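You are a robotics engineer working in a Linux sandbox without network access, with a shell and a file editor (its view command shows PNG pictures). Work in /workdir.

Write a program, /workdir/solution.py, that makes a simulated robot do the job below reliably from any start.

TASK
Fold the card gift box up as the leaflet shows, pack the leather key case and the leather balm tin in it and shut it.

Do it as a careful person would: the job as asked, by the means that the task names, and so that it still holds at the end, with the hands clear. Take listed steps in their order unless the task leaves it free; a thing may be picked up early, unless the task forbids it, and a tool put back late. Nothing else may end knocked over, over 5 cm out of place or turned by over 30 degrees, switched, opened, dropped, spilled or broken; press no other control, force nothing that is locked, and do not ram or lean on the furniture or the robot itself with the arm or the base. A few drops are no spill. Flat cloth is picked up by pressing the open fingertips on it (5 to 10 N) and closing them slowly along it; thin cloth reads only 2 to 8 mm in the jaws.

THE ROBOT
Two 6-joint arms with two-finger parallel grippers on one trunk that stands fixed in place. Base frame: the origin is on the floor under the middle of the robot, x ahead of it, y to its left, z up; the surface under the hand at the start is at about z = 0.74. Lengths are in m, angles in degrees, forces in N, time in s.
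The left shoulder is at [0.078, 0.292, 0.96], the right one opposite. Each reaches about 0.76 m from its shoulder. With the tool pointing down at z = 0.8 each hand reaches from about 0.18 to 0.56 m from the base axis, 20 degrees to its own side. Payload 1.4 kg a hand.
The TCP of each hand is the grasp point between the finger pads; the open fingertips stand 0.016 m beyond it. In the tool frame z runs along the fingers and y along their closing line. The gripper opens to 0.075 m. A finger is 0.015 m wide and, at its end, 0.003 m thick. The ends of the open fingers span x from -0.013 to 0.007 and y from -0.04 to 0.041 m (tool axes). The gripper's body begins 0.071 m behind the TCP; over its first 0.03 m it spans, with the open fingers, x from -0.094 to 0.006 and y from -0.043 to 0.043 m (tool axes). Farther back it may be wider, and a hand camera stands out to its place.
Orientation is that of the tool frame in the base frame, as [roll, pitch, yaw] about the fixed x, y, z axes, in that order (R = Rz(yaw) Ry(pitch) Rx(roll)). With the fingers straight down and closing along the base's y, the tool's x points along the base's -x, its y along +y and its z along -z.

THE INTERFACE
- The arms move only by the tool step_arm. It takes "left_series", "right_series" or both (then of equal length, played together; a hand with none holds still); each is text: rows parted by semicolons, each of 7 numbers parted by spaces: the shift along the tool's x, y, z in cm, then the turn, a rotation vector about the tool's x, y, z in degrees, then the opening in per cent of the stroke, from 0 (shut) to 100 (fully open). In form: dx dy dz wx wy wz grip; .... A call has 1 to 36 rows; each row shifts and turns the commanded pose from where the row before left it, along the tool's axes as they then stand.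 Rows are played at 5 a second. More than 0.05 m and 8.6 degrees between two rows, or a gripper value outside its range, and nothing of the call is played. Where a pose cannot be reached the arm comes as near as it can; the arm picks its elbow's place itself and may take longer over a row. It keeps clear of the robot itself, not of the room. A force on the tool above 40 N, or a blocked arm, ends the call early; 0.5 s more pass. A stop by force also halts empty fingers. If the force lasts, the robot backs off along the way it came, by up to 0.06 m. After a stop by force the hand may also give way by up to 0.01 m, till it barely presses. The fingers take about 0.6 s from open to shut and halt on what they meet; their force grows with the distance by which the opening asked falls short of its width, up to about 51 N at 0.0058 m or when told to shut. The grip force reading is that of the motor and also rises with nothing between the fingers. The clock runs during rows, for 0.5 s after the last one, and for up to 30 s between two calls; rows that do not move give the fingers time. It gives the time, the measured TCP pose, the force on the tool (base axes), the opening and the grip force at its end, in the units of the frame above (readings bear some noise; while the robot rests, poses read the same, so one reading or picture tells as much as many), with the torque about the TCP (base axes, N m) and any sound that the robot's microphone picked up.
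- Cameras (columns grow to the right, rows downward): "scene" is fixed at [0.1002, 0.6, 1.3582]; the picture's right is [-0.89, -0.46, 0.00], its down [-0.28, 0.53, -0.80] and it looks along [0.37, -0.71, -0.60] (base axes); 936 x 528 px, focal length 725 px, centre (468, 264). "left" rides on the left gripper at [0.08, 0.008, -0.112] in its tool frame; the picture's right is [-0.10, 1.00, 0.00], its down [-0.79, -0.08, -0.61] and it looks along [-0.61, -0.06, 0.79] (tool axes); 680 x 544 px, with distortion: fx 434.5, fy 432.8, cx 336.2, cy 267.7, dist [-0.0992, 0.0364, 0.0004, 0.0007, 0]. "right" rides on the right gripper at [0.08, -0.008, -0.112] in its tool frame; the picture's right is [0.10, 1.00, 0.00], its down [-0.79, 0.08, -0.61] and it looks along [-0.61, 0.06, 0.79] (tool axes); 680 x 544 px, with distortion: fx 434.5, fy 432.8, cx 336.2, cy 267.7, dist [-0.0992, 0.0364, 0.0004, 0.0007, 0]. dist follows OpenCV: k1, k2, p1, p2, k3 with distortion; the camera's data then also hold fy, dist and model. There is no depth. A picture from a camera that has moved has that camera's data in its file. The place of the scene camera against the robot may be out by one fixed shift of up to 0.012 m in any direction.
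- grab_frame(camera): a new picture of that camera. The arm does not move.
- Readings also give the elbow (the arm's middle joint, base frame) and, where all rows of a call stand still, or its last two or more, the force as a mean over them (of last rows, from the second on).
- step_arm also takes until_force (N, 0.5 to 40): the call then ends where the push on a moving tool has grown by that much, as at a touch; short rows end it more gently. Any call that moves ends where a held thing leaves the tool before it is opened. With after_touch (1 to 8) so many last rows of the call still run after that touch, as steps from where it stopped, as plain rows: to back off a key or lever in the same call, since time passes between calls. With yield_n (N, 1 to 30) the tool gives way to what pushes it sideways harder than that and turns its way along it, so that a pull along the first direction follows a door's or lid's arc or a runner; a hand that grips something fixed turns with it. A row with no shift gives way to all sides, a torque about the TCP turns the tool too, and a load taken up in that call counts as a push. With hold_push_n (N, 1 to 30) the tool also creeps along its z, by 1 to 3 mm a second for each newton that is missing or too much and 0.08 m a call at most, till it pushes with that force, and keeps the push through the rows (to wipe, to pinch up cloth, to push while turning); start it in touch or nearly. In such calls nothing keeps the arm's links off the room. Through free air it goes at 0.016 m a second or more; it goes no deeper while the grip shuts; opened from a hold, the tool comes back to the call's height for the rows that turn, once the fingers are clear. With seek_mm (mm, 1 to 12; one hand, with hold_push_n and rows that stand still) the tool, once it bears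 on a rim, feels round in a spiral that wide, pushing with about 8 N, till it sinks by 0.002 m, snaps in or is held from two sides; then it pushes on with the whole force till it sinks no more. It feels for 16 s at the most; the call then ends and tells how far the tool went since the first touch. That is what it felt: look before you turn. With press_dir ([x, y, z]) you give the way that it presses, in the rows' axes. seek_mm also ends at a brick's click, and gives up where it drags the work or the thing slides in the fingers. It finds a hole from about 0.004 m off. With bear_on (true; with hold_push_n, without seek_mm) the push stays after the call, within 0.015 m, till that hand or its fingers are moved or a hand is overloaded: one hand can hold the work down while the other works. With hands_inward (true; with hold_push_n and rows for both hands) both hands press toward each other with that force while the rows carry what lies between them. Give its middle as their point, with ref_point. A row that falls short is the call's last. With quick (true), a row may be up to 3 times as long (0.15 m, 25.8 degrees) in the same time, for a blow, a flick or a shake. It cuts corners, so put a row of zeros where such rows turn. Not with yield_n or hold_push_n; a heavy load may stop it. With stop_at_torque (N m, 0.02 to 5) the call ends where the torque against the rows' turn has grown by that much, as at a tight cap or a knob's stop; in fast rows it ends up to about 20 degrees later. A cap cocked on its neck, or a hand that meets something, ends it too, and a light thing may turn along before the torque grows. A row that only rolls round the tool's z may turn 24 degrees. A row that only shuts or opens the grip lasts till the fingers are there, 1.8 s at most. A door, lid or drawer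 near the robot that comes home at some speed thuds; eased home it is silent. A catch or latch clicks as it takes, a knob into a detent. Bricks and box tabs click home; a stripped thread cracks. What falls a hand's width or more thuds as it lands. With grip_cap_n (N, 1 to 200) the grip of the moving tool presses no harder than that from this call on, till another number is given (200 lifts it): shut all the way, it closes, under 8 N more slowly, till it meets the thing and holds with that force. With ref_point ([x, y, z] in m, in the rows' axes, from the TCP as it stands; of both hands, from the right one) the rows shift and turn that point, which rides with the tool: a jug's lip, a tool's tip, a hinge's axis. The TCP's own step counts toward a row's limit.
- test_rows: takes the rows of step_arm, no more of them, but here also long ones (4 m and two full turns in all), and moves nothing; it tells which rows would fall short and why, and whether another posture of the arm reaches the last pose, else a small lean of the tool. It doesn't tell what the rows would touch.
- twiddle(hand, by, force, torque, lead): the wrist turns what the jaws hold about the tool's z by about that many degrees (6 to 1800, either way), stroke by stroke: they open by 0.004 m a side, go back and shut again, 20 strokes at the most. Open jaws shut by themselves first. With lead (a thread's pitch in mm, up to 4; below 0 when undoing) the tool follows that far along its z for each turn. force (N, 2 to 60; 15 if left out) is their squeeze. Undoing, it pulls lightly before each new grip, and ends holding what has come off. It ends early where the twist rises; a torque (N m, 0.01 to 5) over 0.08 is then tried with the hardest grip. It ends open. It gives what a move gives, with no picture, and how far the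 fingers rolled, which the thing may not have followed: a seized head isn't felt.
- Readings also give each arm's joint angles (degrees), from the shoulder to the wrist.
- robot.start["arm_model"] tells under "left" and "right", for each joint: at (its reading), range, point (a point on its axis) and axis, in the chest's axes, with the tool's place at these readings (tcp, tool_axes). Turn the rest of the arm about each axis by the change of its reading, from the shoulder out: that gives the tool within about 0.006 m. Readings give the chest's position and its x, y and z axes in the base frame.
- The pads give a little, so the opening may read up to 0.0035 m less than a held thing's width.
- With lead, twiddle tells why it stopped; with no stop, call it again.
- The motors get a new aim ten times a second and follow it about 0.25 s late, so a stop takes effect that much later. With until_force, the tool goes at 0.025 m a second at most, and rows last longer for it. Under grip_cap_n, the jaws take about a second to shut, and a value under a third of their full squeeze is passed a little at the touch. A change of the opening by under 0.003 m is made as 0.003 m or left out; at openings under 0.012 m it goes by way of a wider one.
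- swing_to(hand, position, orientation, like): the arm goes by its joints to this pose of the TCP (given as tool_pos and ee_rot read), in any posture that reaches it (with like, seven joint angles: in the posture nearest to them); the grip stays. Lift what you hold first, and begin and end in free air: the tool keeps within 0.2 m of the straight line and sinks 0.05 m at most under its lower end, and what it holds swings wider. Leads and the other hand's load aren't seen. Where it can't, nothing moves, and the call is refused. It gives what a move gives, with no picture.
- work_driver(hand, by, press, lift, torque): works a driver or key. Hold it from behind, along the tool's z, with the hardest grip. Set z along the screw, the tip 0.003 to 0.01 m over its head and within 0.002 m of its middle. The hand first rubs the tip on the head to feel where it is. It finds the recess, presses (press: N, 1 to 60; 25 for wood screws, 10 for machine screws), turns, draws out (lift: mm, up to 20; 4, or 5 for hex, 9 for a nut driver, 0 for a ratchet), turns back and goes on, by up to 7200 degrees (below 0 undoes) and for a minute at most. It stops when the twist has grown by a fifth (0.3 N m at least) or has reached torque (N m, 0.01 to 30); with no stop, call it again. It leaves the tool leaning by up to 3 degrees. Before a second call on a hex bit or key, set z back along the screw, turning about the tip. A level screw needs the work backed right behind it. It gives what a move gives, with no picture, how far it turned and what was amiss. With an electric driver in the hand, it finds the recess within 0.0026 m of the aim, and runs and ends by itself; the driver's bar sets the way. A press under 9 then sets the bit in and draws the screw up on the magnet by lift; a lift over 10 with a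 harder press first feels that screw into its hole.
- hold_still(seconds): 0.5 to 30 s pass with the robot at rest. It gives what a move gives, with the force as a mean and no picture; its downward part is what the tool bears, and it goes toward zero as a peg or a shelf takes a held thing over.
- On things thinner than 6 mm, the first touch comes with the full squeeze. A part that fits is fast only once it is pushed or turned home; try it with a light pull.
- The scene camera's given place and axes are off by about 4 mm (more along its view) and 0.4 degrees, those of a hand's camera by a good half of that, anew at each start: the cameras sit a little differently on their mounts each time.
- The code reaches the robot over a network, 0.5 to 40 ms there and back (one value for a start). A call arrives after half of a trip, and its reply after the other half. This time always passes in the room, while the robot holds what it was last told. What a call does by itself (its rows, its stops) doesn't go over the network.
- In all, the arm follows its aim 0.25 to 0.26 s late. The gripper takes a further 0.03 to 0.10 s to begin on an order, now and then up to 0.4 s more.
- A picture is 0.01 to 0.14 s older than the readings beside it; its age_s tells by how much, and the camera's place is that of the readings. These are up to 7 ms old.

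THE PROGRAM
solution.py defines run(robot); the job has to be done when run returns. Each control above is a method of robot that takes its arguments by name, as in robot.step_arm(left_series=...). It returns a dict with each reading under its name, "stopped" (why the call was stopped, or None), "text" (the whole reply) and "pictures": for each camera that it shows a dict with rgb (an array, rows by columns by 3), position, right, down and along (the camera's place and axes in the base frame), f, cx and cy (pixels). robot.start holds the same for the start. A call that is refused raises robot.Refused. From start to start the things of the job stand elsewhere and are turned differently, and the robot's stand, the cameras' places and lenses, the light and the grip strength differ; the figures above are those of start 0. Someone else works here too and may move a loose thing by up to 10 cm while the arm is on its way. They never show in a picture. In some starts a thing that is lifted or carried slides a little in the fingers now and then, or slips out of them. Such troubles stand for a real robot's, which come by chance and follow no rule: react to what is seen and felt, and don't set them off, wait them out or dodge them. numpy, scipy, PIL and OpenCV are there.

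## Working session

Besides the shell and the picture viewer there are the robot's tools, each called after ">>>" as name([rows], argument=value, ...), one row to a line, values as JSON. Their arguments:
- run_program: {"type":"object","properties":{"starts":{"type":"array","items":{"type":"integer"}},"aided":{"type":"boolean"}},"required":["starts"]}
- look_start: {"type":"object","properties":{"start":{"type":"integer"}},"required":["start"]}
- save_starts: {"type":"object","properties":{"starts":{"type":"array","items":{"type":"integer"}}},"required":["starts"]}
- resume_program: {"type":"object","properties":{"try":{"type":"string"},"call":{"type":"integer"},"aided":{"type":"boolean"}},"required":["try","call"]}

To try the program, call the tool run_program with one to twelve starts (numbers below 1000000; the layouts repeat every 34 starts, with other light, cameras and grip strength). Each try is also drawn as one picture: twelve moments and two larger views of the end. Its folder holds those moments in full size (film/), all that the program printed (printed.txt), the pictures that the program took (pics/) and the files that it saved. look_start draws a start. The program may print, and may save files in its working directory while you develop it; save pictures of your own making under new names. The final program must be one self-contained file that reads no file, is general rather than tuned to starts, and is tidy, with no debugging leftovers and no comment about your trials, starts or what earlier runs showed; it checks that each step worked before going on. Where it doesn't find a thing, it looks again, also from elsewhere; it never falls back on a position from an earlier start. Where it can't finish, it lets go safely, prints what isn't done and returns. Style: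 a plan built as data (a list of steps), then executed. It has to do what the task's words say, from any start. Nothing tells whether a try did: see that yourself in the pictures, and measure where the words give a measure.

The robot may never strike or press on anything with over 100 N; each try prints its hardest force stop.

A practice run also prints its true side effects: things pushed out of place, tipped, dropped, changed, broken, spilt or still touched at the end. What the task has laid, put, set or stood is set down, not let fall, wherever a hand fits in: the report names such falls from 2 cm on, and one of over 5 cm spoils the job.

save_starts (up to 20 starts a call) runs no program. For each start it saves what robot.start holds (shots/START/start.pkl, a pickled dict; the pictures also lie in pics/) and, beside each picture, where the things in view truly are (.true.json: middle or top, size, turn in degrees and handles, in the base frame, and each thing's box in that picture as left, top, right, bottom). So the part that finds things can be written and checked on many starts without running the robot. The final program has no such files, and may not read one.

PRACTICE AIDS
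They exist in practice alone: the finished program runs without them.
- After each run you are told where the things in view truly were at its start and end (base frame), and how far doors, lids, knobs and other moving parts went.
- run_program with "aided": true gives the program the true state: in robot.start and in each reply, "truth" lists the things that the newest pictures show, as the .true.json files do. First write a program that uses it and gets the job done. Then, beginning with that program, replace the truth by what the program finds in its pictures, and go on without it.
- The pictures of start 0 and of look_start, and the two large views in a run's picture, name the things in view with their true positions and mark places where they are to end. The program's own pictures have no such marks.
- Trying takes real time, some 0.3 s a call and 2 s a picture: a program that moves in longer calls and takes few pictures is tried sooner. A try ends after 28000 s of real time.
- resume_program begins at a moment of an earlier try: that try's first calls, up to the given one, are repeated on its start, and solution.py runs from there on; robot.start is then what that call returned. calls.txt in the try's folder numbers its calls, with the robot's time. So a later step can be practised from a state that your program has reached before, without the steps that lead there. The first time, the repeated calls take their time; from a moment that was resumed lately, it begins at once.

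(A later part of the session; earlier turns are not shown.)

```bash
cd /workdir; cat src/d_see.py src/e_find.py
```

```text
# ---------------------------------------------------------------- seeing

FINGER = np.array([(x, y, z) for x0, x1, thick, z in ((-5, 5, 2.3, 0), (-9, 6, 2.6, -3), (-30, 6, 6.3, -27),
                                                      (-75, 6, 22, -70), (-94, 6, 22, -86))
                   for x in (x0, x1) for y in (0, thick)], float)
FINGER_EDGES = [((5.7, 2.3, -2.7), (6.2, 6.35, -27.2), 14), ((4.7, 0.6, -0.2), (4.7, 2.0, -0.2), 8),
                ((2.7, 0, -0.2), (-4.3, 0, -0.2), 6), ((-9.2, 0, -3.2), (-24.1, 0, -22.2), 14)]
FAR_SEARCH = (50, 40, 30, 20, 12, 8, 5, 3, 3)         # how far to look for an edge, round by round, in pixels
SLOTS = [[(x0, -64), (x0, -59.4), (x1, -59.4), (x1, -64)] for x0, x1 in ((29.5, 66), (-66, -29.5))]


def hand_parts(side, gap):
    """Convex parts that make up a hand: the fingers, the body, the wrist, the camera's arm and the camera."""
    finger, y = FINGER + (0, gap / 2, 0), 8 * SIGN[side]
    return [finger, finger * (1, -1, 1), block((-94, 6), (-43, 43), (-116, -86)),
            block((-75, -13), (-31, 31), (-215, -116)), block((0, 85), (y - 9, y + 9), (-143, -127)),
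            block((68, 100), (y - 15, y + 15), (-149, -115))]


def arm_parts(side, hand, gap):
    """Convex parts that make up an arm, in the base frame."""
    links = link_poses(side, solve_joints(side, hand)[0])
    return [carry(hand, part) for part in hand_parts(side, gap)] + [
        carry(links[1], block((-45, 45), (-45, 45), (-40, 300))), carry(links[2], block((-95, -5), (-40, 40), (0, 270))),
        carry(links[3], block((-45, 45), (-40, 40), (-30, 110)))]


def filled(part):
    """A convex part's corners and points between them."""
    first, second = np.triu_indices(len(part), 1)
    return np.vstack([part] + [part[first] + share * (part[second] - part[first]) for share in (.25, .5, .75)])


class View:
    """A picture, the pose of its camera, and a mask of what the robot hides in it.

    redness counts from the tint of the table's wood; pale is 1 where something of a less red hue shows, such as
    card in light or shade. The wood's hue is the one that is common and has much that is paler beside it.
    """

    def __init__(self, picture, camera):
        self.rgb = picture['rgb']
        self.focal = np.array([picture['f'], picture.get('fy', picture['f'])])
        self.centre = np.array([picture['cx'], picture['cy']]) - 0.5
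        self.distortion = np.array(picture.get('dist', np.zeros(5)), float)
        self.camera = camera
        self.hidden = np.zeros(self.rgb.shape[:2], np.uint8)
        red, self.light, blue = cv2.split(cv2.GaussianBlur(self.rgb.astype(np.float32), (0, 0), 0.8))
        tint = cv2.GaussianBlur(np.log((red + 3) / (self.light + 3)), (0, 0), 0.8)
        hue = tint - 0.6 * cv2.GaussianBlur(np.log((self.light + 3) / (blue + 3)), (0, 0), 0.8)
        counts, hues = np.histogram(hue[self.light > 22], 45, (-0.15, 0.3))
        paler = np.convolve(counts, [0] * 9 + [1] * 9)[:len(counts)]
        wood = hues[(np.convolve(counts, (1, 2, 3, 2, 1), 'same') * paler).argmax()] + 0.005
        self.redness = tint - np.median(tint[abs(hue - wood) < 0.02])
        self.pale = ramp(wood - hue, 0.05, 0.105)

    def project(self, points, camera=None):
        seen = carry(inv(self.camera if camera is None else camera), points)
        flat = seen[..., :2] / np.maximum(seen[..., 2:], 1.0)
        r2 = np.minimum((flat**2).sum(-1, keepdims=True), 2.0)
        k1, k2 = self.distortion[:2]
        return flat * (1 + k1 * r2 + k2 * r2**2) * self.focal + self.centre

    def rays(self, pixels):
        bent = flat = (np.asarray(pixels, float) - self.centre) / self.focal
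        k1, k2 = self.distortion[:2]
        for _ in range(6):
            r2 = np.minimum((flat**2).sum(-1, keepdims=True), 2.0)
            flat = bent / (1 + k1 * r2 + k2 * r2**2)
        return unit(np.concatenate([flat, np.ones_like(flat[..., :1])], -1) @ self.camera[:3, :3].T)

    def at(self, image, points):
        """What a layer of the picture holds where these points show; NaN where they don't."""
        pixels = self.project(points)
        shown = (sample(self.hidden, pixels, 1) == 0) & (carry(inv(self.camera), points)[..., 2] > 40)
        return np.where(shown, sample(image, pixels), np.nan)

    def hide(self, parts, margin):
        mask = np.zeros_like(self.hidden)
        for part in parts:
            points = filled(part)
            ahead = points[carry(inv(self.camera), points)[:, 2] > 15]
            if len(ahead) > 2:
                cv2.fillConvexPoly(mask, cv2.convexHull(self.project(ahead).clip(-5000, 5000).astype(np.int32)), 1)
        self.hidden |= cv2.dilate(mask, np.ones((2 * margin + 1,) * 2, np.uint8))


def sample(image, pixels, outside=None):
    pixels = pixels.astype(np.float32)
    if outside is None:
        return cv2.remap(image, pixels[..., 0], pixels[..., 1], cv2.INTER_LINEAR, borderMode=cv2.BORDER_REPLICATE)
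    return cv2.remap(image, pixels[..., 0], pixels[..., 1], cv2.INTER_NEAREST, borderValue=outside)


def nearest_edges(image, hidden, pixels, normals, reach, falling, least):
    """Looks along each normal for an edge; where falling is set, only for one from bright to dark."""
    steps = np.arange(-reach - 2, reach + 3)
    line = pixels[:, None] + steps[None, :, None] * normals[:, None]
    values, masked = sample(image, line), sample(hidden, line, 1)[:, 1:-1] > 0
    slope = values[:, :-2] - values[:, 2:]
    slope = np.where(falling[:, None], slope, np.abs(slope))
    peak = (slope[:, 1:-1] >= slope[:, :-2]) & (slope[:, 1:-1] > slope[:, 2:]) & ~masked[:, 1:-1]
    score = np.where(peak, np.minimum(slope[:, 1:-1], 2.5 * least[:, None]) * (1 - 0.5 * np.abs(steps[2:-2]) / reach), 0)
    row, best = np.arange(len(pixels)), score.argmax(1) + 1
    a, b, c = slope[row, best - 1], slope[row, best], slope[row, best + 1]
    offset = steps[1:-1][best] + 0.5 * (a - c) / np.minimum(a - 2 * b + c, -1e-6)
    return offset, (score.max(1) > 0) & (b > least) & ~masked[:, reach + 1]


def outline_points(outline, spacing=4.0):
    """Points along a polygon that runs counterclockwise, and their outward normals."""
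    corners, points, normals = np.array(outline, float), [], []
    for a, b in zip(corners, np.roll(corners, -1, 0)):
        length, along = norm(b - a), unit(b - a)
        if length >= 4:
            for run in np.linspace(1.5, length - 1.5, max(2, int(length / spacing))):
                points.append([*(a + along * run), 0])
                normals.append([along[1], -along[0], 0])
    return np.array(points), np.array(normals)


def rim_points():
    rims = [(name, panel.outline) for name, panel in PANELS.items()] + [('base', slot) for slot in SLOTS]
    found = [outline_points(outline) for _, outline in rims]
    owner = np.concatenate([[list(PANELS).index(name)] * len(points) for (name, _), (points, _) in zip(rims, found)])
    in_slot = np.arange(len(owner)) >= sum(len(points) for points, _ in found[:len(PANELS)])
    return np.vstack([points for points, _ in found]), np.vstack([normals for _, normals in found]), owner, in_slot


RIM, RIM_NORMAL, RIM_OWNER, IN_SLOT = rim_points()
HULLS = [outline_points(cv2.convexHull(np.float32(panel.outline))[:, 0], 1000) for panel in PANELS.values()]


def ranges_to_card(box, origin, rays):
    """How far each ray goes to each panel."""
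    ranges = []
    for T, (points, normals) in zip(box.panels().values(), HULLS):
        start, ways = carry(inv(T), origin), rays @ T[:3, :3]
        nearest = np.full(len(rays), np.inf)
        for face in (-CARD / 2, CARD / 2):
            far = (face - start[2]) / np.where(np.abs(ways[:, 2]) < 1e-6, 1e-6, ways[:, 2])
            inside = ((start + far[:, None] * ways) @ normals.T < (points * normals).sum(1)).all(1) & (far > 0)
            nearest = np.where(inside, np.minimum(nearest, far), nearest)
        ranges.append(nearest)
    return np.array(ranges)


Edges = namedtuple('Edges', 'owner local pixels normals bare')


def place_points(box, owner, local):
    T = np.array(list(box.panels().values()))[owner]
    return np.einsum('nij,nj->ni', T[:, :3, :3], local) + T[:, :3, 3]


def visible_edges(view, box, camera, clear=2.0):
    """The box's outlines as a camera would see them; bare marks those with no card behind them."""
    eye = camera[:3, 3]
    eyes = np.array([carry(inv(T), eye) for T in box.panels().values()])[RIM_OWNER] - RIM
    rim_shows = ((eyes * RIM_NORMAL).sum(1) > 0) & ~IN_SLOT
    level = np.sign(eyes[:, 2:]) * np.where(rim_shows, -1, 1)[:, None] * Z
    local = RIM + level * CARD / 2
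    along = np.cross(Z, RIM_NORMAL)
    across = unit(np.cross(eyes, along))
    across *= np.sign((across * (RIM_NORMAL + level * ~IN_SLOT[:, None])).sum(1, keepdims=True))
    points = place_points(box, RIM_OWNER, local)
    distance = norm(points - eye, axis=1)
    beside = place_points(box, RIM_OWNER, local + across * (clear * distance / view.focal[0])[:, None])
    ranges = ranges_to_card(box, eye, unit(beside - eye))
    ranges[RIM_OWNER, np.arange(len(RIM))] = np.inf
    behind = ranges.min(0) - distance
    pixels = view.project(points, camera)
    tangents = view.project(place_points(box, RIM_OWNER, local + along), camera) - pixels
    normals = unit(tangents[:, ::-1] * (1, -1))
    normals *= np.sign((normals * (view.project(beside, camera) - pixels)).sum(1, keepdims=True))
    shown = (behind > 14) & (sample(view.hidden, pixels[None], 1)[0] == 0) & (carry(inv(camera), points)[:, 2] > 40)
    return Edges(RIM_OWNER[shown], local[shown], pixels[shown], normals[shown], np.isinf(behind[shown]))


Fit = namedtuple('Fit', 'box camera share scatter')


def fit_box(view, box, place_spread, camera_spread, angle_spreads, reaches):
    """Moves the box, its creases and the camera, each within its spread, till the box's edges meet the picture's.

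    share tells how many of the edges that should show were met; scatter is the covariance of
    the box's place (3), the camera's (6) and the creases.
    """
    names = list(angle_spreads)
    spread = np.array([place_spread[0]] * 2 + [place_spread[1]] + [camera_spread[0]] * 3 + [camera_spread[1]] * 3
                      + list(angle_spreads.values()), float)

    def state(x):
        place = box.place @ shift(x[0], x[1]) @ turn(Z, x[2])
        return (box.at(place).bent({name: box.angles[name] + by for name, by in zip(names, x[9:])}),
                view.camera @ twist(x[3:9]))

    x, image = np.zeros(len(spread)), view.light / max(np.percentile(view.light, 85), 20)
    for reach in reaches:
        now, camera = state(x)
        edges = visible_edges(view, now, camera, 2.0 if reach < 6 else 8.0)
        if len(edges.owner) < 30:
            return Fit(box, view.camera, 0.0, np.diag(spread**2))
        offset, found = nearest_edges(image, view.hidden, edges.pixels, edges.normals, reach, edges.bare,
                                      np.where(edges.bare, 0.1, 0.04))
        slopes = []
        for step in np.eye(len(x)) * 0.01:
            moved, eye = state(x + step)
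            pixels = view.project(place_points(moved, edges.owner, edges.local), eye)
            slopes.append(((pixels - edges.pixels) * edges.normals).sum(1) / 0.01)
        slopes, change = np.array(slopes).T, np.zeros(len(x))
        trust = found * np.where(edges.bare, 1.0, 0.25) / (0.4 * reach)**2
        for tight in (0.6, 0.6, 0.3, 0.2, 0.2, 0.2):
            weight = trust / (1 + ((offset - slopes @ change) / (reach * tight))**2)
            normal = slopes.T @ (slopes * weight[:, None]) + np.diag(spread**-2)
            change = np.linalg.solve(normal, slopes.T @ (weight * offset) - x / spread**2)
        x = x + change
    met = found & (np.abs(offset - slopes @ change) < 1.5)
    return Fit(*state(x), met[edges.bare].sum() / max(edges.bare.sum(), 60), inv(normal))


def lens_offset(views, side, gap):
    """How far the camera sits off its given place, from where the fingers show in all its views."""
    points, along = [], []
    for mirror in ((1, 1, 1), (1, -1, 1)):
        for a, b, count in FINGER_EDGES:
            points += list((np.linspace(a, b, count) + (0, gap / 2, 0)) * mirror)
            along += [unit(np.subtract(b, a)) * mirror] * count
    points, along = np.array(points), np.array(along)
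    middles = np.outer(np.sign(points[:, 1]), (0, gap / 2 + 1, 0)) - 15 * Z
    view, red = views[0], np.percentile([view.rgb[..., 0] for view in views], 85, axis=0)
    image = -0.7 * np.log(cv2.GaussianBlur(red.astype(np.float32), (0, 0), 0.8) + 25)
    moved, everywhere = np.zeros(3), np.ones(len(points), bool)
    for reach in (28, 16, 8, 4, 3):
        camera = pose(moved) @ lens_mount(side)
        pixels = view.project(points, camera)
        normals = unit((view.project(points + 0.1 * along, camera) - pixels)[:, ::-1] * (1, -1))
        normals *= np.sign((normals * (pixels - view.project(middles, camera))).sum(1, keepdims=True))
        offset, found = nearest_edges(image, np.zeros_like(view.hidden), pixels, normals, reach, everywhere,
                                      0.12 * everywhere)
        if found.sum() < 20:
            return np.zeros(3)
        slopes = np.array([((view.project(points - 0.01 * step, camera) - pixels) * normals).sum(1) / 0.01
                           for step in np.eye(3)]).T
        change = np.zeros(3)
        for tight in (0.6, 0.6, 0.2, 0.2, 0.2, 0.2):
            weight = found / (1 + ((offset - slopes @ change) / (reach * tight))**2)
            change = np.linalg.solve(slopes.T @ (slopes * weight[:, None]) + np.eye(3) * (reach / 50)**2,
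                                     slopes.T @ (weight * offset))
        moved = moved + change
    return moved


# ---------------------------------------------------------------- finding things

Shape = namedtuple('Shape', 'length width height rounding')
THINGS = {'balm tin': Shape(52.0, 52.0, 21.0, 26.0), 'key case': Shape(100.0, 48.0, 20.0, 8.0)}
LEAFLET_WIDTH, LEAFLET_LEAN = 430.0, 30.0

# The table's near and left edges, and the middle of the leaflet's lower edge with x pointing away from the robot.
Table = namedtuple('Table', 'near left leaflet')


def plan_points(pitch, height=0.0):
    x, y = np.meshgrid(np.arange(60, 860, pitch), np.arange(-600, 660, pitch))
    return np.dstack([x, y, np.full_like(x, TABLE + height, float)])


def pale_plan(views, points):
    """The table seen from above: 1 where it is pale, -1 on wood, 0 where the views don't tell."""
    layers = np.array([view.at(view.pale, points) for view in views]) * 2 - 1
    return np.nansum(layers, 0) / np.maximum(np.isfinite(layers).sum(0), 1)


def best_match(layers, points, pattern, yaws, allowed=True):
    """Where, and turned how, the layers of a plan agree best with the weights that pattern(x, y) gives."""
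    pitch, (radius, weights) = points[0, 1, 0] - points[0, 0, 0], pattern
    x, y = np.meshgrid(*[np.arange(-(radius // pitch), radius // pitch + 1) * pitch] * 2)
    best = (-np.inf, None)
    for yaw in yaws:
        kernels = weights(x * cos(yaw) + y * sin(yaw), y * cos(yaw) - x * sin(yaw))
        score = sum(cv2.filter2D(np.nan_to_num(layer).astype(np.float32), -1, kernel.astype(np.float32),
                                 borderType=cv2.BORDER_CONSTANT) for layer, kernel in zip(layers, kernels))
        score = np.where(allowed, score, -np.inf)
        spot = np.unravel_index(score.argmax(), score.shape)
        if score[spot] > best[0]:
            best = (score[spot], on_table(*points[spot][:2], yaw))
    return best


def mean_over(region):
    return region / max(region.sum(), 1)


def beyond_blank(x, y):
    """How far points of the box's frame lie outside the flat blank; below 0 inside."""
    blank = np.zeros((800, 800), np.uint8)
    for outline in OUTLINES.values():
        cv2.fillPoly(blank, [np.int32(outline[:, :2] + 400)], 1)
    blank = cv2.morphologyEx(blank, cv2.MORPH_CLOSE, np.ones((7, 7), np.uint8))
    depth = cv2.distanceTransform(1 - blank, cv2.DIST_L2, 3) - cv2.distanceTransform(blank, cv2.DIST_L2, 3)
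    return sample(depth, np.dstack([x, y]) + 400)


def blank_weights(x, y):
    beyond = beyond_blank(x, y)
    return [mean_over(beyond < 0) + mean_over((beyond < 0) & (beyond > -30)) - 2 * mean_over((beyond > 0) & (beyond < 30))]


def leaflet_weights(x, y):
    face = (x > 0) & (x < 50) & (abs(y) < LEAFLET_WIDTH / 2)
    return [mean_over(face) - mean_over((x > -35) & (x < 12) & (abs(y) < LEAFLET_WIDTH / 2 + 45) & ~face)]


def case_weights(x, y):
    from_seam = np.maximum(abs(x) - 45, abs(y) - 18.5)
    return [0.35 * (mean_over(from_seam < -3) - mean_over(abs(from_seam - 28) < 4)),
            0.65 * (mean_over(abs(from_seam) < 1.6) - mean_over(abs(abs(from_seam) - 6) < 2))]


def tin_weights(x, y):
    radius = np.hypot(x, y)
    return [0.6 * (mean_over(radius < 21.5) - mean_over((radius > 23) & (radius < 33))),
            0.4 * (mean_over(radius < 26) - mean_over((radius > 28) & (radius < 36)))]


def find_blank(views):
    """The flat blank, roughly, from cameras that may look some degrees off. None if it doesn't show."""
    points = plan_points(6)
    plan = pale_plan(views, points)
    score, place = best_match([plan], points, (330, blank_weights), range(0, 360, 6))
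    if score < 1.0:
        return None
    ends = [Box(place @ shift(z=CARD / 2) @ turn(Z, flip, np.array([0, 52, 0.0]))) for flip in (0, 180)]
    return max(ends, key=lambda box: sum(fit_box(view, box, (0.01, 0.01), (15, 5), {}, FAR_SEARCH).share**2
                                         for view in views))


def find_table(views, blank):
    """The table's edges and the leaflet, with the flat blank left out. None if they don't show."""
    points = plan_points(4)
    plan = pale_plan(views, points) * (beyond_blank(*carry(inv(blank.place), points)[..., :2].transpose(2, 0, 1)) > 22)
    x, y = points[0, :, 0], points[:, 0, 1]
    near = x[np.cumsum(plan[abs(y) < 380].sum(0) * (x < 480)).argmax()]
    left = y[np.cumsum(-plan[:, (x > near + 30) & (x < near + 300)].sum(1) - 0.1).argmax()]
    allowed = (points[..., 0] > near + 250) & (abs(points[..., 1]) < 350)
    score, leaflet = best_match([plan], points, (270, leaflet_weights), range(-24, 25, 2), allowed)
    return Table(near, left, leaflet) if score > 0.9 else None


def find_thing(view, name, table, height=0.0):
    """The key case or the tin in a picture, and how well it matches, from 0 to 1."""
    points = plan_points(2, THINGS[name].height + height)
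    allowed = (points[..., 0] > table.near) & (points[..., 1] < table.left) & (to_leaflet(table, points) > 15)
    if name == 'balm tin':
        layers = [view.at(layer, points) for layer in (ramp(-view.redness, 0.45, 0.65), view.pale)]
        return best_match(layers, points, (40, tin_weights), [0], allowed)
    bright = cv2.morphologyEx(np.log(view.light + 3), cv2.MORPH_TOPHAT, np.ones((11, 11), np.uint8))
    layers = [view.at(layer, points) for layer in (ramp(view.redness, 0.04, 0.2), ramp(bright, 0.1, 0.5))]
    rough = yaw_of(best_match(layers, points, (92, case_weights), range(0, 180, 6), allowed)[1])
    return best_match(layers, points, (92, case_weights), rough + np.arange(-3, 4, 1.5), allowed)


def to_leaflet(table, points):
    """How far points lie from the leaflet; below 0 behind its face."""
    x, y, z = np.moveaxis(carry(inv(table.leaflet), points), -1, 0)
    ahead, beside = z * sin(LEAFLET_LEAN) - x * cos(LEAFLET_LEAN), abs(y) - LEAFLET_WIDTH / 2 - 25
    return np.where(beside > 0, np.hypot(np.maximum(ahead, 0), beside), ahead)


def to_thing(name, place, points):
    """How far points lie from the key case or the tin, seen from above."""
    length, width, _, rounding = THINGS[name]
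    beyond = np.abs(carry(inv(place), points)[:, :2]) - np.array([length, width]) / 2 + rounding
    return norm(np.maximum(beyond, 0), axis=1) - rounding


class Silhouette:
    """Rates a box by how well it covers what is pale on the table, and no wood, in a picture."""

    SCALE = 4

    def __init__(self, view, table, things):
        rows, columns = np.array(view.hidden.shape) // self.SCALE
        pixels = (np.dstack(np.meshgrid(np.arange(columns), np.arange(rows))) + 0.5) * self.SCALE - 0.5
        rays, eye = view.rays(pixels), view.camera[:3, 3]
        ground = eye + rays * ((TABLE - eye[2]) / np.minimum(rays[..., 2], -0.02))[..., None]
        on_wood = ((ground[..., 0] > table.near + 12) & (ground[..., 1] < table.left - 15) & (ground[..., 1] > -560)
                   & (carry(inv(table.leaflet), ground)[..., 0] < -15))
        shown = sample(view.hidden, pixels, 1) == 0
        for name, place in things.items():
            shown &= norm(np.cross(carry(place, 10 * Z) - eye, rays), axis=-1) > THINGS[name].length / 2 + 12
        pale = cv2.resize(view.pale, (columns, rows), interpolation=cv2.INTER_AREA)
        self.view, self.votes = view, np.float32((pale * on_wood - (1 - pale)) * shown)

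    def cover(self, box):
        mask, outlines = np.zeros(self.votes.shape, np.uint8), box.outlines()
        pixels = ((self.view.project(np.vstack(outlines)) + 0.5) / self.SCALE - 0.5).clip(-2000, 2000)
        for polygon in np.split(np.int32(pixels * 16), np.cumsum([len(outline) for outline in outlines])[:-1]):
            cv2.fillPoly(mask, [polygon], 1, shift=4)
        return mask

    def score(self, box):
        return float((self.votes * self.cover(box)).sum())

    def misfit(self, box):
        """The share of the box, and of what is pale, that lies well off the other."""
        cover = self.cover(box) > 0
        wrong = np.uint8(np.where(cover, self.votes < -0.5, self.votes > 0.5))
        return cv2.erode(wrong, np.ones((3, 3), np.uint8)).sum() / max((self.votes > 0.5).sum(), 1500)


def rim_votes(view, box):
    """For each point of the box's outlines that should show, how well it meets an edge in the picture."""
    edges = visible_edges(view, box, view.camera)
    if not len(edges.owner):
        return np.zeros(1)
    least = np.full(len(edges.owner), 0.12)
    offset, found = nearest_edges(np.log(view.light + 8), view.hidden, edges.pixels, edges.normals, 8, least < 0, least)
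    return found * np.exp(-(offset / 5)**2) - 0.25


def search_box(view, silhouette, box, spread, names, rng):
    """The box that covers the silhouette best; spread is that of its x, y and turn and of the named creases."""
    middle = carry(inv(box.place), box.corners().mean(0)) * (1, 1, 0)

    def state(x):
        x = x * spread
        return box.at(box.place @ shift(x[0], x[1]) @ turn(Z, x[2], middle)).bent(
            {name: min(max(box.angles[name] + by, 0), 102) for name, by in zip(names, x[3:])})

    def merit(x):
        return silhouette.score(state(x)) - 12 * np.log1p(x**2).sum()

    best, scatter = np.zeros(len(spread)), np.eye(len(spread)) * 3
    for _ in range(10):
        tries = np.vstack([best, rng.multivariate_normal(best, scatter, 70)])
        tries = tries[np.argsort([-merit(x) for x in tries])[:12]]
        scatter = 0.25 * scatter + 0.75 * (tries - best).T @ (tries - best) / len(tries)
        best = tries[:6].mean(0)
    for k in range(3, len(spread)):
        reach = min(3 * spread[k], 60) // 4
        tries = [best + np.eye(len(spread))[k] * by / spread[k] for by in np.arange(-reach, reach + 1) * 4]
        best = max(tries, key=lambda x: merit(x) + 3 * rim_votes(view, state(x)).sum())
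    return state(best)


def track_box(view, silhouette, box, place_spread, angle_spreads):
    """Searches about the box as it was known for the one that the picture shows, in more ways while few edges are met."""
    names, rng, fits = list(angle_spreads), np.random.default_rng(0), []
    for of_place, of_angles in ((1, 1), (0.25, 2), (1, 0.3), (1.5, 2), (0.6, 1.5)):
        spread = np.r_[np.array([place_spread[0], *place_spread]) * of_place, np.array([*angle_spreads.values()]) * of_angles]
        found = search_box(view, silhouette, box, spread, names, rng)
        fits.append(fit_box(view, found, (3, 1), (0.7, 0.2), dict.fromkeys(names, 3.0), (12, 8, 5, 3, 3)))
        fits += [fit_box(view, start, (8, 3), (0.7, 0.2), dict.fromkeys(names, 8.0), (20, 12, 8, 5, 3, 3))
                 for start in [box.at(found.place), found.at(box.place)] + [box] * (len(fits) == 1)]
        scores = np.array([(silhouette.score(fit.box), rim_votes(view, fit.box).sum()) for fit in fits])
        scores = scores / np.maximum(scores.max(0), (500, 60))
        best = fits[np.argmax([fit.share for fit in fits] + scores @ (5, 0.8))].box
        if rim_votes(view, best).mean() > 0.4 and silhouette.misfit(best) < 0.02:
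            break
    return best
```

```bash
cd /workdir; cat src/z_dev.py; cat dev/all.py dev/dry.sh dev/load.py dev/brief.py; ls dev tmp | head -100
```

```text
# ================================================================ development only
import pickle, sys, os, time, traceback
np.set_printoptions(precision=1, suppress=True, linewidth=200)
LOG=open('log.txt','w')
def log(*a): print(*a,file=LOG,flush=True)
_print=print
def print(*a,**k):
    _print(*a,**k)
    if not k: _print('PRINT',*a,file=LOG,flush=True)
TRUE={'front':'front wall','top':'wall top','inner':'inner wall','back':'back wall','lid':'lid','flap':'lid flap'}
for _k,_w in(('+','right'),('-','left')): TRUE.update({'side'+_k:_w+' side','front ear'+_k:_w+' front ear','back ear'+_k:_w+' back ear','wing'+_k:_w+' lid wing'})
SHORT={n:(''.join(w[0] for w in n.split())+n[-1] if ' ' in n else n[0]+n[-1] if n[-1] in '+-' else n[:2]) for n in TRUE}
class Spy:
    def __init__(s,robot):
        s.robot=robot;s.calls=0;s.truth={};s.fresh={};s.start=robot.start;s.Refused=robot.Refused;s.t=0;s.take(robot.start);s.gauge=np.eye(4);s.shown={}
    def take(s,r):
        if 'truth' in r:
            s.fresh={t['name'].replace('card gift box ',''):t for t in r['truth']};s.truth.update(s.fresh)
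        s.t=r.get('t',s.t)
    def __getattr__(s,n):
        def f(**k):
            r=getattr(s.robot,n)(**k);s.calls+=1;s.take(r)
            if n=='step_arm' and r['stopped']: log('   STOP',s.calls,r['stopped'][:150])
            if n!='grab_frame':
                for line in r['text'].split('\n'):
                    if any(w in line.lower() for w in('click','thud','sound','short','crack','heard','reach')): log('   TEXT',s.calls,line[:200])
            return r
        return f
def true_box(spy):
    T=spy.truth;b=T['card gift box'];A={n:T[t]['now'] for n,t in TRUE.items() if t in T}
    if b['tilt']>25 and A.get('back',0)>20 and 'lid' in T and T['lid']['pivot'][2]<.748:
        N=[n for n in('back','lid','flap','wing+','wing-') if TRUE[n] in spy.fresh] or['back','lid']
        P=np.array([T[TRUE[n]]['pivot'][:2] for n in N])*1000;Q=np.array([{'lid':(0,117.6),'wing+':(82,179.3),'wing-':(-82,179.3)}.get(n,PANELS[n].hinge) for n in N],float)
        ax=T[TRUE[N[0]]]['axis'];y0=bearing(*ax[:2])+{'wing+':90,'wing-':-90}.get(N[0],0);p,q=P-P.mean(0),Q-Q.mean(0)
        yaw=bearing((p*q).sum()+3000*cos(y0),(q[:,0]*p[:,1]-q[:,1]*p[:,0]).sum()+3000*sin(y0))
        return Box(spy.gauge@box_at(*(P.mean(0)-turn(Z,yaw)[:2,:2]@Q.mean(0)),yaw),A,'back')
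    P=[np.array(b['centre'][:2])*1000];Q=[(0,0)]
    for n in('side+','side-','front','back'):
        t=spy.fresh.get(TRUE[n])
        if t and 'card gift box' in spy.fresh: P.append(np.array(t['pivot'][:2])*1000);Q.append(PANELS[n].hinge)
    P,Q=np.array(P),np.array(Q,float);p,q=P-P.mean(0),Q-Q.mean(0)
    yaw=bearing((p*q).sum()+3000*cos(b['yaw']),(q[:,0]*p[:,1]-q[:,1]*p[:,0]).sum()+3000*sin(b['yaw']))
    c=P.mean(0)-turn(Z,yaw)[:2,:2]@Q.mean(0)
    return Box(spy.gauge@box_at(*c,yaw),A)
def true_thing(spy,n):
    t=spy.truth.get('leather '+n);return t and spy.gauge@pose(np.array(t['centre'])*1000)@turn(Z,t['yaw'])
def aided(spy): return 'card gift box' in spy.truth
def where(box): return '%.0f %.0f %.0f%s'%(*box.place[:2,3],yaw_of(box.place)%360,'B'*(box.resting=='back'))
def angs(box,names): return ' '.join('%s=%.0f'%(SHORT[n],box.angles[n]) for n in names)
def v3(v): return '[%s]'%' '.join('%.0f'%x for x in np.round(v)+0)
def caller():
    f=sys._getframe(2);return '%s:%d'%(f.f_code.co_name,f.f_lineno-f.f_code.co_firstlineno)
def note(tag,*arms):
    spy=JOB.rig.robot
    if not aided(spy) and JOB.box is None: return
    t=true_box(spy) if aided(spy) else JOB.box;B=inv(t.place);b=spy.truth.get('card gift box',{})
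    ch=[n for n,a in t.angles.items() if abs(a-spy.shown.get(n,0))>1.5];spy.shown.update({n:t.angles[n] for n in ch})
    log(' ',spy.calls,tag,*['%s%s a%s F%s g%.1f/%.0f'%(a.side[0].upper(),v3(carry(B,a.pose[:3,3])),v3(B[:3,:3]@(a.aim.pose-a.pose)[:3,3]),v3(B[:3,:3]@a.force),a.gap,a.squeeze) for a in arms],'|',where(t),angs(t,ch),'tilt%s'%b['tilt'] if b.get('tilt') else '')
_play=Rig.play
def _logged(self,*ways,**o):
    c=caller()
    try: return _play(self,*ways,**o)
    finally:
        if c.split(':')[0] not in('park','hover','settle','overview','survey'): note(c,*[w.arm for w in ways])
Rig.play=_logged
_find_thing=find_thing
def find_thing(view,name,table,height=0.0):
    s,P=_find_thing(view,name,table,height);spy=JOB.rig.robot;T=true_thing(spy,name)
    if caller().startswith('find'): log(' ',spy.calls,'find',name,'%.2f'%s,v3(P[:2,3]),'%.0f'%yaw_of(P),*([] if T is None else['err',v3((P-T)[:2,3]),'%.0f'%(wrap(2*(yaw_of(P)-yaw_of(T)))/2*(name[0]=='k')),'z%.0f'%T[2,3]]))
    return s,P
_track=track_box
def track_box(view,sil,box,spread,creases):
    fit=_track(view,sil,box,spread,creases);spy=JOB.rig.robot;b=fit;extra=[]
    if aided(spy):
        t=true_box(spy);m=(0,190*(t.resting=='back'),0);extra=['| err',v3(carry(inv(t.place)@b.place,m)[:2]-m[:2]),'%.1f'%wrap(yaw_of(b.place)-yaw_of(t.place)),angs(t,creases),'m%.3f'%sil.misfit(t),'B'*(t.resting=='back')]
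    log(' ',spy.calls,'look',view.stance.arm.side[0].upper(),'m%.3f s%.0f'%(sil.misfit(b),sil.score(b)),where(b),angs(b,creases),*extra)
    return fit
class Dev(Job):
    def view(self,arm):
        v=Job.view(self,arm);spy=self.rig.robot
        os.makedirs('views',exist_ok=True);t=true_box(spy) if aided(spy) else None
        pickle.dump(dict(view={k:x for k,x in v.__dict__.items() if k not in('light','stance','pale','redness')},true=t and(t.place,t.angles,t.resting),prior=(self.box.place,dict(self.box.angles),self.box.resting) if self.box else None,table=self.table and tuple(self.table),things=dict(self.things)),open('views/%03d.pkl'%spy.calls,'wb'))
        return v
    def calibrate(self,sights,overview):
        miss=Job.calibrate(self,sights,overview);spy=self.rig.robot;extra=[]
        if aided(spy):
            spy.gauge=np.eye(4);spy.gauge=self.box.place@inv(true_box(spy).place);extra=['gauge',v3((self.box.place-inv(spy.gauge)@self.box.place)[:2,3]),'%.1f'%yaw_of(spy.gauge)]
        log(' ',spy.calls,'calibrated',len(sights),'miss %.2f'%miss,where(self.box),'table',v3([*self.table[:2],*self.table.leaflet[:2,3],yaw_of(self.table.leaflet)]),'line %.0f'%self.line,*extra,'lens',self.left.lens,self.right.lens)
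        return miss
    def choose(self,arm,options,poses_for,beside=(),enough=12.0):
        o,r=self.roomiest(arm,options,poses_for,beside,enough);c=caller()
        if not c.startswith('hover') or r<12: log('   chose',c,arm.side[0].upper(),re.sub(r'np.\w+\(|(\.\d+\)?)','',str(o)),'room %.0f'%r)
        if r<0: raise Failure('the %s hand cannot reach there'%arm.side)
        return o
    def carry_out(self,step):
        save(step.what);return Job.carry_out(self,step)
def plain(o):
    if isinstance(o,Box): return('BOX',o.place,o.angles,o.resting)
    if isinstance(o,Table): return('TABLE',*o)
    return o
def save(tag):
    spy=JOB.rig.robot
    d=dict(arms={s:dict(a.__dict__,aim=tuple(a.aim)) for s,a in JOB.rig.arms.items()},job={k:plain(v) for k,v in JOB.__dict__.items() if k not in('rig','left','right')},calls=spy.calls,truth=spy.truth,gauge=spy.gauge,what=tag)
    pickle.dump(d,open('state_%d.pkl'%spy.calls,'wb'));log('STEP',tag,'call',spy.calls,'t=%.0f'%spy.t,time.strftime('%H:%M:%S'))
def begin(robot,run_dir=None,call=None):
    global JOB
    spy=Spy(robot);JOB=Dev(spy);JOB.first=0
    if run_dir:
        d=pickle.load(open('/workdir/runs/%s/state_%d.pkl'%(run_dir,call),'rb'))
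        for s,a in d['arms'].items(): JOB.rig.arms[s].__dict__.update(a,aim=Aim(*a['aim']))
        for k,v in d['job'].items():
            if k in('left','right'): continue
            if isinstance(v,tuple) and len(v) and isinstance(v[0],str): v=Box(*v[1:]) if v[0]=='BOX' else Table(*v[1:]) if v[0]=='TABLE' else v
            setattr(JOB,k,v)
        spy.calls=d['calls'];spy.truth=d['truth']|spy.truth;spy.gauge=d.get('gauge',np.eye(4))
        JOB.first=next((i for i,s in enumerate(PLAN) if s.what==d.get('what')),0)
    return JOB
def go(j,last=99):
    for step in PLAN[j.first:last]:
        if not j.carry_out(step): log('GAVE UP',step.what);return
    save('end' if last>=len(PLAN) else PLAN[last].what)
    if last>=len(PLAN): j.withdraw();log('DONE',*([angs(true_box(j.rig.robot),TRUE)] if aided(j.rig.robot) else[]))
def run(robot):
    try: experiment(robot)
    except Exception: log(traceback.format_exc())
RESUME={908:('050_start2',388),836:('050_start1',358),861:('050_start9',369),896:('050_start24',382)}
def experiment(robot):
    global ATTEMPTS
    t=robot.start['t'];near=[v for k,v in RESUME.items() if abs(k-t)<2]
    ATTEMPTS=1 if near else 3
    assert near or t<1
    go(begin(robot,*(near[0] if near else())))
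#!/bin/bash
cd /workdir; L=${@:-$(seq 0 33)}; echo $L | tr ' ' '\n' | xargs -P2 -I{} sh -c 'python3 dev/fake.py {} > /tmp/fake_{}.txt 2>&1'
for i in $L; do grep -v 'settle:' /tmp/fake_$i.txt | tail -n +2 | sed -E "s/!! [0-9]+ /!! /; s/, [0-9]+, [0-9]+\)/)/g; s/^ +//; s/$/ @$i/"; done | python3 -c "
import sys,collections,re
D=collections.OrderedDict()
for l in sys.stdin:
    t,n=l.strip().rsplit('@',1);m=re.search(r'\((-?\d+)(?=\)|, .(left|right))|room (-?\d+)',t);v=m and(m[1] or m[3])
    k=t if not m else t[:m.start()]+t[m.end():];D.setdefault(k,[]).append(n+(':'+v if v else ''))
for k,v in D.items(): print(k[:130],' '.join(v[:12]),'...%d'%len(v) if len(v)>12 else '')"
import pickle,json,glob,os,sys,time
for _f in sorted(glob.glob('/workdir/src/[a-y]_*.py')): exec(compile(open(_f).read(),_f,'exec'))
np.set_printoptions(precision=2, suppress=True, linewidth=170)
def loadpic(base):
    p=json.load(open(base+'.json')); p['rgb']=cv2.imread(base+'.png')[:,:,::-1].copy(); return p
def overlay(view,box,camera=None,im=None):
    im=view.rgb[...,::-1].copy() if im is None else im
    im[(view.hidden>0)&(cv2.erode(view.hidden,np.ones((3,3),np.uint8))==0)]=(255,0,255)
    e=visible_edges(view,box,view.camera if camera is None else camera)
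    for p,b in zip(e.pixels,e.bare): cv2.circle(im,tuple(int(round(v*16)) for v in p),14,(0,255,0) if b else (255,80,0),-1,cv2.LINE_AA,4)
    return im
def loadview(f):
    d=pickle.load(open(f,'rb'));w=d['view'];v=View(dict(rgb=w['rgb'],f=w['focal'][0],fy=w['focal'][1],cx=w['centre'][0]+.5,cy=w['centre'][1]+.5,dist=w['distortion']),w['camera']);v.hidden=w['hidden']
    return v,(Box(*d['true']) if d.get('true') else None),(Box(*d['prior']) if d['prior'] else None),d
"""Short form of a run's logs: brief.py RUN [from-step-text [to-step-text]]; with a range, all lines of it."""
import sys,glob,re
for d in sorted(glob.glob('/workdir/runs/%s%s'%(sys.argv[1],'' if 'start' in sys.argv[1] else '*'))):
    L=open(d+'/log.txt').read().split('\n');print('==',d.split('/')[-1])
    if len(sys.argv)>2:
        on=False
        for l in L:
            if l.startswith('STEP'):
                if sys.argv[2] in l: on=True
                elif on and (len(sys.argv)<4 or sys.argv[3] in l): break
            if on and 'TEXT' not in l[:9] or on and 'heard' in l: print(re.sub(r' +',' ',l.replace('; the commanded pose is now the measured one',''))[:160])
        continue
    out='';A={}
    for l in L:
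        if l.startswith('STEP'): out+=' '.join('%s=%s'%kv for kv in A.items())+'\n'+l[5:].replace(' call ',' @').rsplit(' ',1)[0]+': ';A={}
        elif ' look ' in l:
            m=re.search(r'm(\S+) s\d+ \S+ \S+ \S+ (.*)\| err (\[.*\]) (\S+) (.*)m(\S+)',l)
            if m:
                e=[abs(int(x)) for x in m[3][1:-1].split()];da=[abs(int(a.split('=')[1])-int(b.split('=')[1])) for a,b in zip(m[2].split(),m[5].split())]
                if max(e)>4 or abs(float(m[4]))>1.5 or max(da+[0])>7 or float(m[1])>.01: out+='<look%s m%s %s err%s %s true %s> '%(l.split()[0],m[1],m[2].strip(),m[3],m[4],m[5].strip())
            elif 'err' not in l:
                m=re.search(r'm(\S+) s\d+',l)
                if float(m[1])>.01: out+='<look%s m%s> '%(l.split()[0],m[1])
        elif 'calibrated' in l: out+='<%s> '%' '.join(l.split()[2:5])
        elif ' find ' in l: out+='<%s> '%' '.join(l.split()[4:5]+l.split('err')[1].split() if 'err' in l else l.split()[4:7])
        elif l.startswith(('PRINT','GAVE','DONE','Trace','  File')) or 'Error' in l: out+='\n    '+l[:190]+' '
        elif 'STOP' in l[:9] and 'held' in l: out+='(left) '
        elif 'heard' in l: out+='(%s) '%l.split('heard:')[1].strip()
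        elif '|' in l: A.update(re.findall(r'([a-z]{1,2}[+-]?)=(-?\d+)',l.split('|')[-1]))
    print((out+' '.join('%s=%s'%kv for kv in A.items())).strip())
dev:
all.py
box0.py
brief.py
col.py
dry.sh
e1.py
e2.py
e3.py
e4.py
e5.py
e6.py
e7.py
ev.py
fake.py
k.py
kin.py
last.sh
lib0.py
load.py
mk.sh
rt0.py
show.py
util.py
vis0.py
vis1.py
x1.py
x10.py
x11.py
x12.py
x13.py
x14.py
x2.py
x20.py
x21.py
x3.py
x4.py
x5.py
x6.py
x7.py
x8.py
x9.py

tmp:
a.png
b.png
body.pkl
c.py
c2.py
c3.py
c4.py
c5.py
c6.py
c7.py
c8.py
col.pkl
col.py
col2.py
col3.py
ev_new.txt
ev_old.txt
f.py
fit.pkl
give.py
grip.png
k.py
lay.pkl
lay.py
leaf.png
leaf.py
mean.npy
ov.py
ov0.png
ov1.png
ov2.png
p.py
r2.py
r3.py
r4.py
r5.py
reach.py
reach2.py
rect.py
rimq.py
src_035
src_044
src_045
src_049
src_050
t.py
t1.py
t2.py
t3.py
tr.py
v.png
z.png
```

```bash
cd /workdir; grep -h "Trying to" runs/050_*/printed.txt | sort | uniq -c | sort -rn; for d in runs/050_*; do echo $d $(grep -c "Trying to" $d/printed.txt); done
```

```text
      8 Trying to shut the box: the flap does not go in
      7 Trying to shut the box: the lid does not swing over
      4 Trying to shut the box: the lid has sprung open
      3 Trying to press its tabs home: the tabs have not clicked home
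      2 Trying to shut the box: the robot stopped early (out of reach)
      2 Trying to roll the front wall over the ears: the inner wall is not between the fingers
      2 Trying to fold the flap: the robot stopped early (out of reach)
      1 Trying to shut the box: the robot stopped early (stopped in row 6 (right hand): the force on the tool passed its limit at 41 N (the readings are from after the stop); the commanded pose is now the measured one)
      1 Trying to shut the box: the left hand cannot reach there
      1 Trying to shut the box: something is in the way of the left hand
      1 Trying to roll the front wall over the ears: the robot stopped early (stopped in row 17 (left hand): the arm was blocked; the commanded pose is now the measured one)
      1 Trying to roll the front wall over the ears: the robot stopped early (stopped in row 16 (left hand): the arm was blocked; the commanded pose is now the measured one)
      1 Trying to roll the front wall over the ears: the robot stopped early (stopped in row 15 (left hand): the arm was blocked; the commanded pose is now the measured one)
      1 Trying to roll the front wall over the ears: the robot stopped early (stopped in row 14 (left hand): the arm was blocked; the commanded pose is now the measured one)
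      1 Trying to put the key case aside: the key case is not between the fingers
      1 Trying to put the balm tin aside: the balm tin is not between the fingers
      1 Trying to fold the near wing: the robot stopped early (stopped in row 10 (right hand): the force on the tool passed its limit at 40 N (the readings are from after the stop); the commanded pose is now the measured one)
      1 Trying to fold the near wing: the edge of the wing+ does not lift
      1 Trying to fold the flap: the left hand has missed the wall
      1 Trying to fold the far wing: the wing- has not come up
      1 Trying to fold the far wing: the robot stopped early (stopped in row 10 (right hand): the force on the tool passed its limit at 40 N (the readings are from after the stop); the commanded pose is now the measured one)
      1 Trying to fold the far wing: the right hand cannot reach there
      1 Trying to fold the far wing: the left hand has missed the wall
      1 Trying to fold one side up: the side- has not come up
      1 Trying to fold one side up: the robot stopped early (stopped in row 6 (right hand): the force on the tool passed its limit at 40 N (the readings are from after the stop); the commanded pose is now the measured one)
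      1 Trying to fold one side up: the robot stopped early (stopped in row 3 (right hand): the force on the tool passed its limit at 40 N (the readings are from after the stop); the commanded pose is now the measured one)
runs/050_start0 5
runs/050_start1 3
runs/050_start10 4
runs/050_start2 5
runs/050_start20 4
runs/050_start23 3
runs/050_start24 5
runs/050_start26 0
runs/050_start27 5
runs/050_start3 5
runs/050_start31 4
runs/050_start9 4
```

```bash
cd /workdir; grep -B4 -A3 "passed its limit" runs/050_start2/log.txt runs/050_start27/log.txt runs/050_start20/log.txt | grep -v "PRINT\|TEXT" | cut -d/ -f2- | sed 's/log.txt//' | cut -c1-170 | head -70; python3 dev/brief.py 050_start9 "fold one side" | head -40
```

```text
050_start2/-  70 look R m0.000 s6407 440 -114 140 s+=1 | err [-1 1] -0.1 s+=0 m0.000 
050_start2/-   chose grip:1 R (180, 20, 0) room 25
050_start2/-  71 prise:10 R[111 3 6] a[0 -3 2] F[0 -1 1] g74.5/0 | 440 -113 140  
050_start2/-  75 prise:13 R[116 11 -4] a[-5 -10 6] F[1 2 27] g74.1/0 | 440 -113 140  
050_start2/:   STOP 76 stopped in row 6 (right hand): the force on the tool passed its limit at 40 N (the readings are from after the stop); the commanded pose is now the
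050_start2/-  76 prise:16 R[108 3 3] a[-1 0 0] F[3 2 28] g63.2/4 | 438 -112 140  
050_start2/-  77 withdraw:10 L[519 -303 209] a[1 1 0] F[0 -1 0] g74.9/0 | 438 -112 140  
050_start2/-  79 withdraw:10 R[115 7 4] a[2 0 0] F[0 1 3] g74.9/0 | 446 -118 139  
050_start2/-  83 look L m0.000 s3745 447 -118 139 s+=0 s-=-1 | err [-1 -1] 0.1 s+=-0 s-=0 m0.000 
--
050_start2/-  86 look R m0.000 s6493 446 -119 139 s+=1 | err [-1 1] -0.1 s+=-0 m0.000 
050_start2/-   chose grip:1 R (180, 20, 0) room 25
050_start2/-  87 prise:10 R[110 4 7] a[0 -3 1] F[0 -1 1] g74.9/0 | 446 -118 139  
050_start2/-  91 prise:13 R[114 7 -3] a[-4 -7 5] F[-1 -1 27] g74.9/0 | 445 -118 139  
050_start2/:   STOP 92 stopped in row 3 (right hand): the force on the tool passed its limit at 40 N (the readings are from after the stop); the commanded pose is now the
050_start2/-  92 prise:16 R[108 1 3] a[-1 0 0] F[0 -1 6] g68.3/0 | 444 -117 139  
050_start2/-  93 withdraw:10 L[532 -286 208] a[1 1 0] F[0 0 0] g74.9/0 | 444 -117 139  
050_start2/-  95 withdraw:10 R[103 1 6] a[4 5 -3] F[-1 0 4] g74.9/0 | 446 -114 137  
050_start2/-  99 look L m0.000 s3990 446 -115 138 s+=-0 s-=-1 | err [-1 -1] 0.3 s+=-0 s-=0 m0.000 
--
050_start2/-  457 shut:33 L[-26 -10 56] a[2 0 3] F[-2 -3 -2] g0.0/40 R[7 -3 148] a[-3 -10 6] F[0 1 6] g0.0/40 | 366 9 118 ba=77 fl=9 tilt4
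050_start2/-  458 shut:42 R[12 -7 132] a[-3 1 -39] F[-6 11 20] g0.0/40 | 367 31 121 ba=79 li=59 fl=2 be-=92 w-=91 
050_start2/-  459 shut:42 R[13 -16 125] a[8 1 -32] F[-10 19 26] g0.0/40 | 365 36 122 ba=82 fl=-2 w+=90 
050_start2/-  460 shut:40 L[-32 -31 38] a[-22 41 21] F[12 -13 -1] g0.0/40 | 365 36 122  
050_start2/:   STOP 461 stopped in row 6 (right hand): the force on the tool passed its limit at 41 N (the readings are from after the stop); the commanded pose is now th
050_start2/-  461 shut:42 R[16 -16 133] a[-1 0 0] F[-2 2 3] g0.0/40 | 365 35 123 fl=2 be-=89 
050_start2/-  462 withdraw:10 L[-4 -53 143] a[0 -3 0] F[6 3 -3] g0.0/40 | 366 48 132 fl=-6 
050_start2/-  465 withdraw:10 R[-112 93 201] a[-4 -2 6] F[1 -2 -2] g0.0/40 | 366 46 133 ba=52 li=56 
050_start2/-GAVE UP shut the box
--
050_start27/-  261 prise:33 R[104 194 33] a[-1 -1 -1] F[0 2 -4] g71.0/0 | 591 83 142B  tilt41
050_start27/-  263 look R m0.000 s4807 592 85 142B w+=20 | err [1 -2] -0.1 w+=18 m0.000 B
050_start27/-   chose grip:1 R (180, 20, 0) room 36
050_start27/-  264 stand_up:10 R[104 193 28] a[0 -1 0] F[2 6 3] g69.1/0 | 591 83 142B  tilt41
050_start27/:   STOP 265 stopped in row 10 (right hand): the force on the tool passed its limit at 40 N (the readings are from after the stop); the commanded pose is now 
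050_start27/-  265 stand_up:16 R[107 197 8] a[1 0 0] F[0 0 1] g36.7/0 | 598 81 142B  tilt40
050_start27/-  266 withdraw:10 L[517 -62 208] a[1 0 0] F[0 2 -1] g69.6/0 | 598 81 142B  tilt40
050_start27/-  268 withdraw:10 R[120 250 104] a[-1 0 2] F[0 -5 -2] g61.7/0 | 612 97 144B w+=38 tilt40
050_start27/-  272 look L m0.155 s2733 607 58 108 w+=49 | err [92 -2] -35.6 w+=38 m0.000 B
--
050_start20/-  288 look R m0.033 s1881 490 90 144B w-=14 | err [1 -3] 0.4 w-=22 m0.034 B
050_start20/-  288 look R m0.031 s1914 491 88 144B s+=91 s-=91 ba=38 w+=98 w-=13 | err [1 -2] -0.2 s+=89 s-=89 ba=38 w+=94 w-=22 m0.034 B
050_start20/-   chose grip:1 R (0, 10, 0) room 42
050_start20/-  289 stand_up:10 R[-100 192 25] a[-2 -1 2] F[-1 -1 2] g68.6/0 | 490 86 144B  tilt38
050_start20/:   STOP 292 stopped in row 10 (right hand): the force on the tool passed its limit at 40 N (the readings are from after the stop); the commanded pose is now 
050_start20/-  292 stand_up:16 R[-103 192 10] a[-1 1 0] F[0 0 2] g36.5/0 | 485 89 145B ba=38 tilt38
050_start20/-  293 withdraw:10 L[417 -146 208] a[0 0 0] F[0 0 0] g69.4/0 | 485 89 145B  tilt38
050_start20/-  295 withdraw:10 R[-104 216 84] a[-2 -1 6] F[1 -1 -3] g61.8/0 | 502 94 141B w-=40 tilt38
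050_start20/-  299 look L m0.145 s2837 508 84 125 w-=14 | err [43 -3] -16.3 w-=40 m0.000 B
== 050_start9
STEP fold one side up call 65 t=118 03:55:03
 chose grip:1 R (0, 10, 0) room 17
 68 look R m0.000 s6852 440 -59 148 s-=-0 | err [0 2] -0.1 s-=-0 m0.000 
 chose grip:1 R (0, 10, 0) room 20
 69 prise:10 R[-111 4 6] a[0 -2 1] F[0 0 2] g74.9/0 | 440 -57 148 
 73 prise:13 R[-108 4 -5] a[-4 -2 6] F[-2 0 24] g74.9/0 | 440 -57 148 
 74 prise:16 R[-102 4 -5] a[-2 -2 6] F[-5 -3 23] g62.4/15 | 442 -58 148 
 75 prise:24 R[-96 5 6] a[-7 -3 7] F[-3 -1 25] g60.1/10 | 442 -58 148 s-=27 
 76 prise:32 R[-106 4 -5] a[-4 -1 6] F[-1 -3 25] g69.8/0 | 442 -58 148 s-=8 
 77 prise:16 R[-101 3 -5] a[-2 -1 6] F[-3 -1 23] g61.2/14 | 444 -59 148 
 78 prise:24 R[-96 5 6] a[-6 -3 8] F[-3 -1 25] g58.5/9 | 444 -59 148 s-=35 
 79 prise:32 R[-106 1 -5] a[-2 0 6] F[1 3 24] g70.6/0 | 444 -59 148 s-=13 
 80 prise:33 R[-112 3 28] a[0 -1 2] F[-5 -8 -2] g74.9/0 | 440 -58 148 
 82 look R m0.000 s6912 440 -59 149 s-=14 | err [0 1] 0.2 s-=13 m0.000 
 chose grip:1 R (0, 10, 0) room 19
 83 stand_up:10 R[-111 2 29] a[-1 -1 0] F[-2 -3 1] g74.9/0 | 440 -58 148 
 84 stand_up:16 R[-101 3 37] a[7 -1 0] F[-6 -5 3] g6.6/16 | 434 -55 149 s-=70 
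PRINT Trying to fold one side up: the side- has not come up
 85 withdraw:10 L[435 -324 209] a[0 -1 0] F[-1 -1 1] g74.9/0 | 434 -55 149 
 86 withdraw:10 R[-112 5 37] a[1 -1 0] F[-1 -1 0] g31.6/0 | 424 -50 150 s-=36 
 89 look L m0.000 s5844 425 -49 150 s+=0 s-=34 | err [-1 -1] 0.1 s+=0 s-=36 m0.000 
 chose grip:1 R (0, 10, 0) room 29
 92 look R m0.000 s6696 423 -52 150 s-=38 | err [-1 2] -0.2 s-=36 m0.000 
 chose grip:1 R (0, 10, 0) room 29
 93 stand_up:10 R[-118 1 43] a[1 2 1] F[0 -1 1] g51.9/0 | 424 -50 150 
 97 stand_up:16 R[-86 5 33] a[4 -1 2] F[-2 -1 1] g2.7/12 | 429 -51 150 s-=90 
 98 overbend:7 R[-58 5 19] a[3 1 -3] F[-2 -1 8] g4.3/51 | 428 -49 151 s-=143 fe-=-10 be-=-10 
 100 overbend:12 R[-87 5 65] a[0 1 1] F[5 8 -1] g44.9/0 | 427 -47 150 s-=87 fe-=-14 be-=-14 
 102 look R m0.003 s5894 426 -49 150 s-=89 | err [0 2] 0.1 s-=87 m0.000 
```

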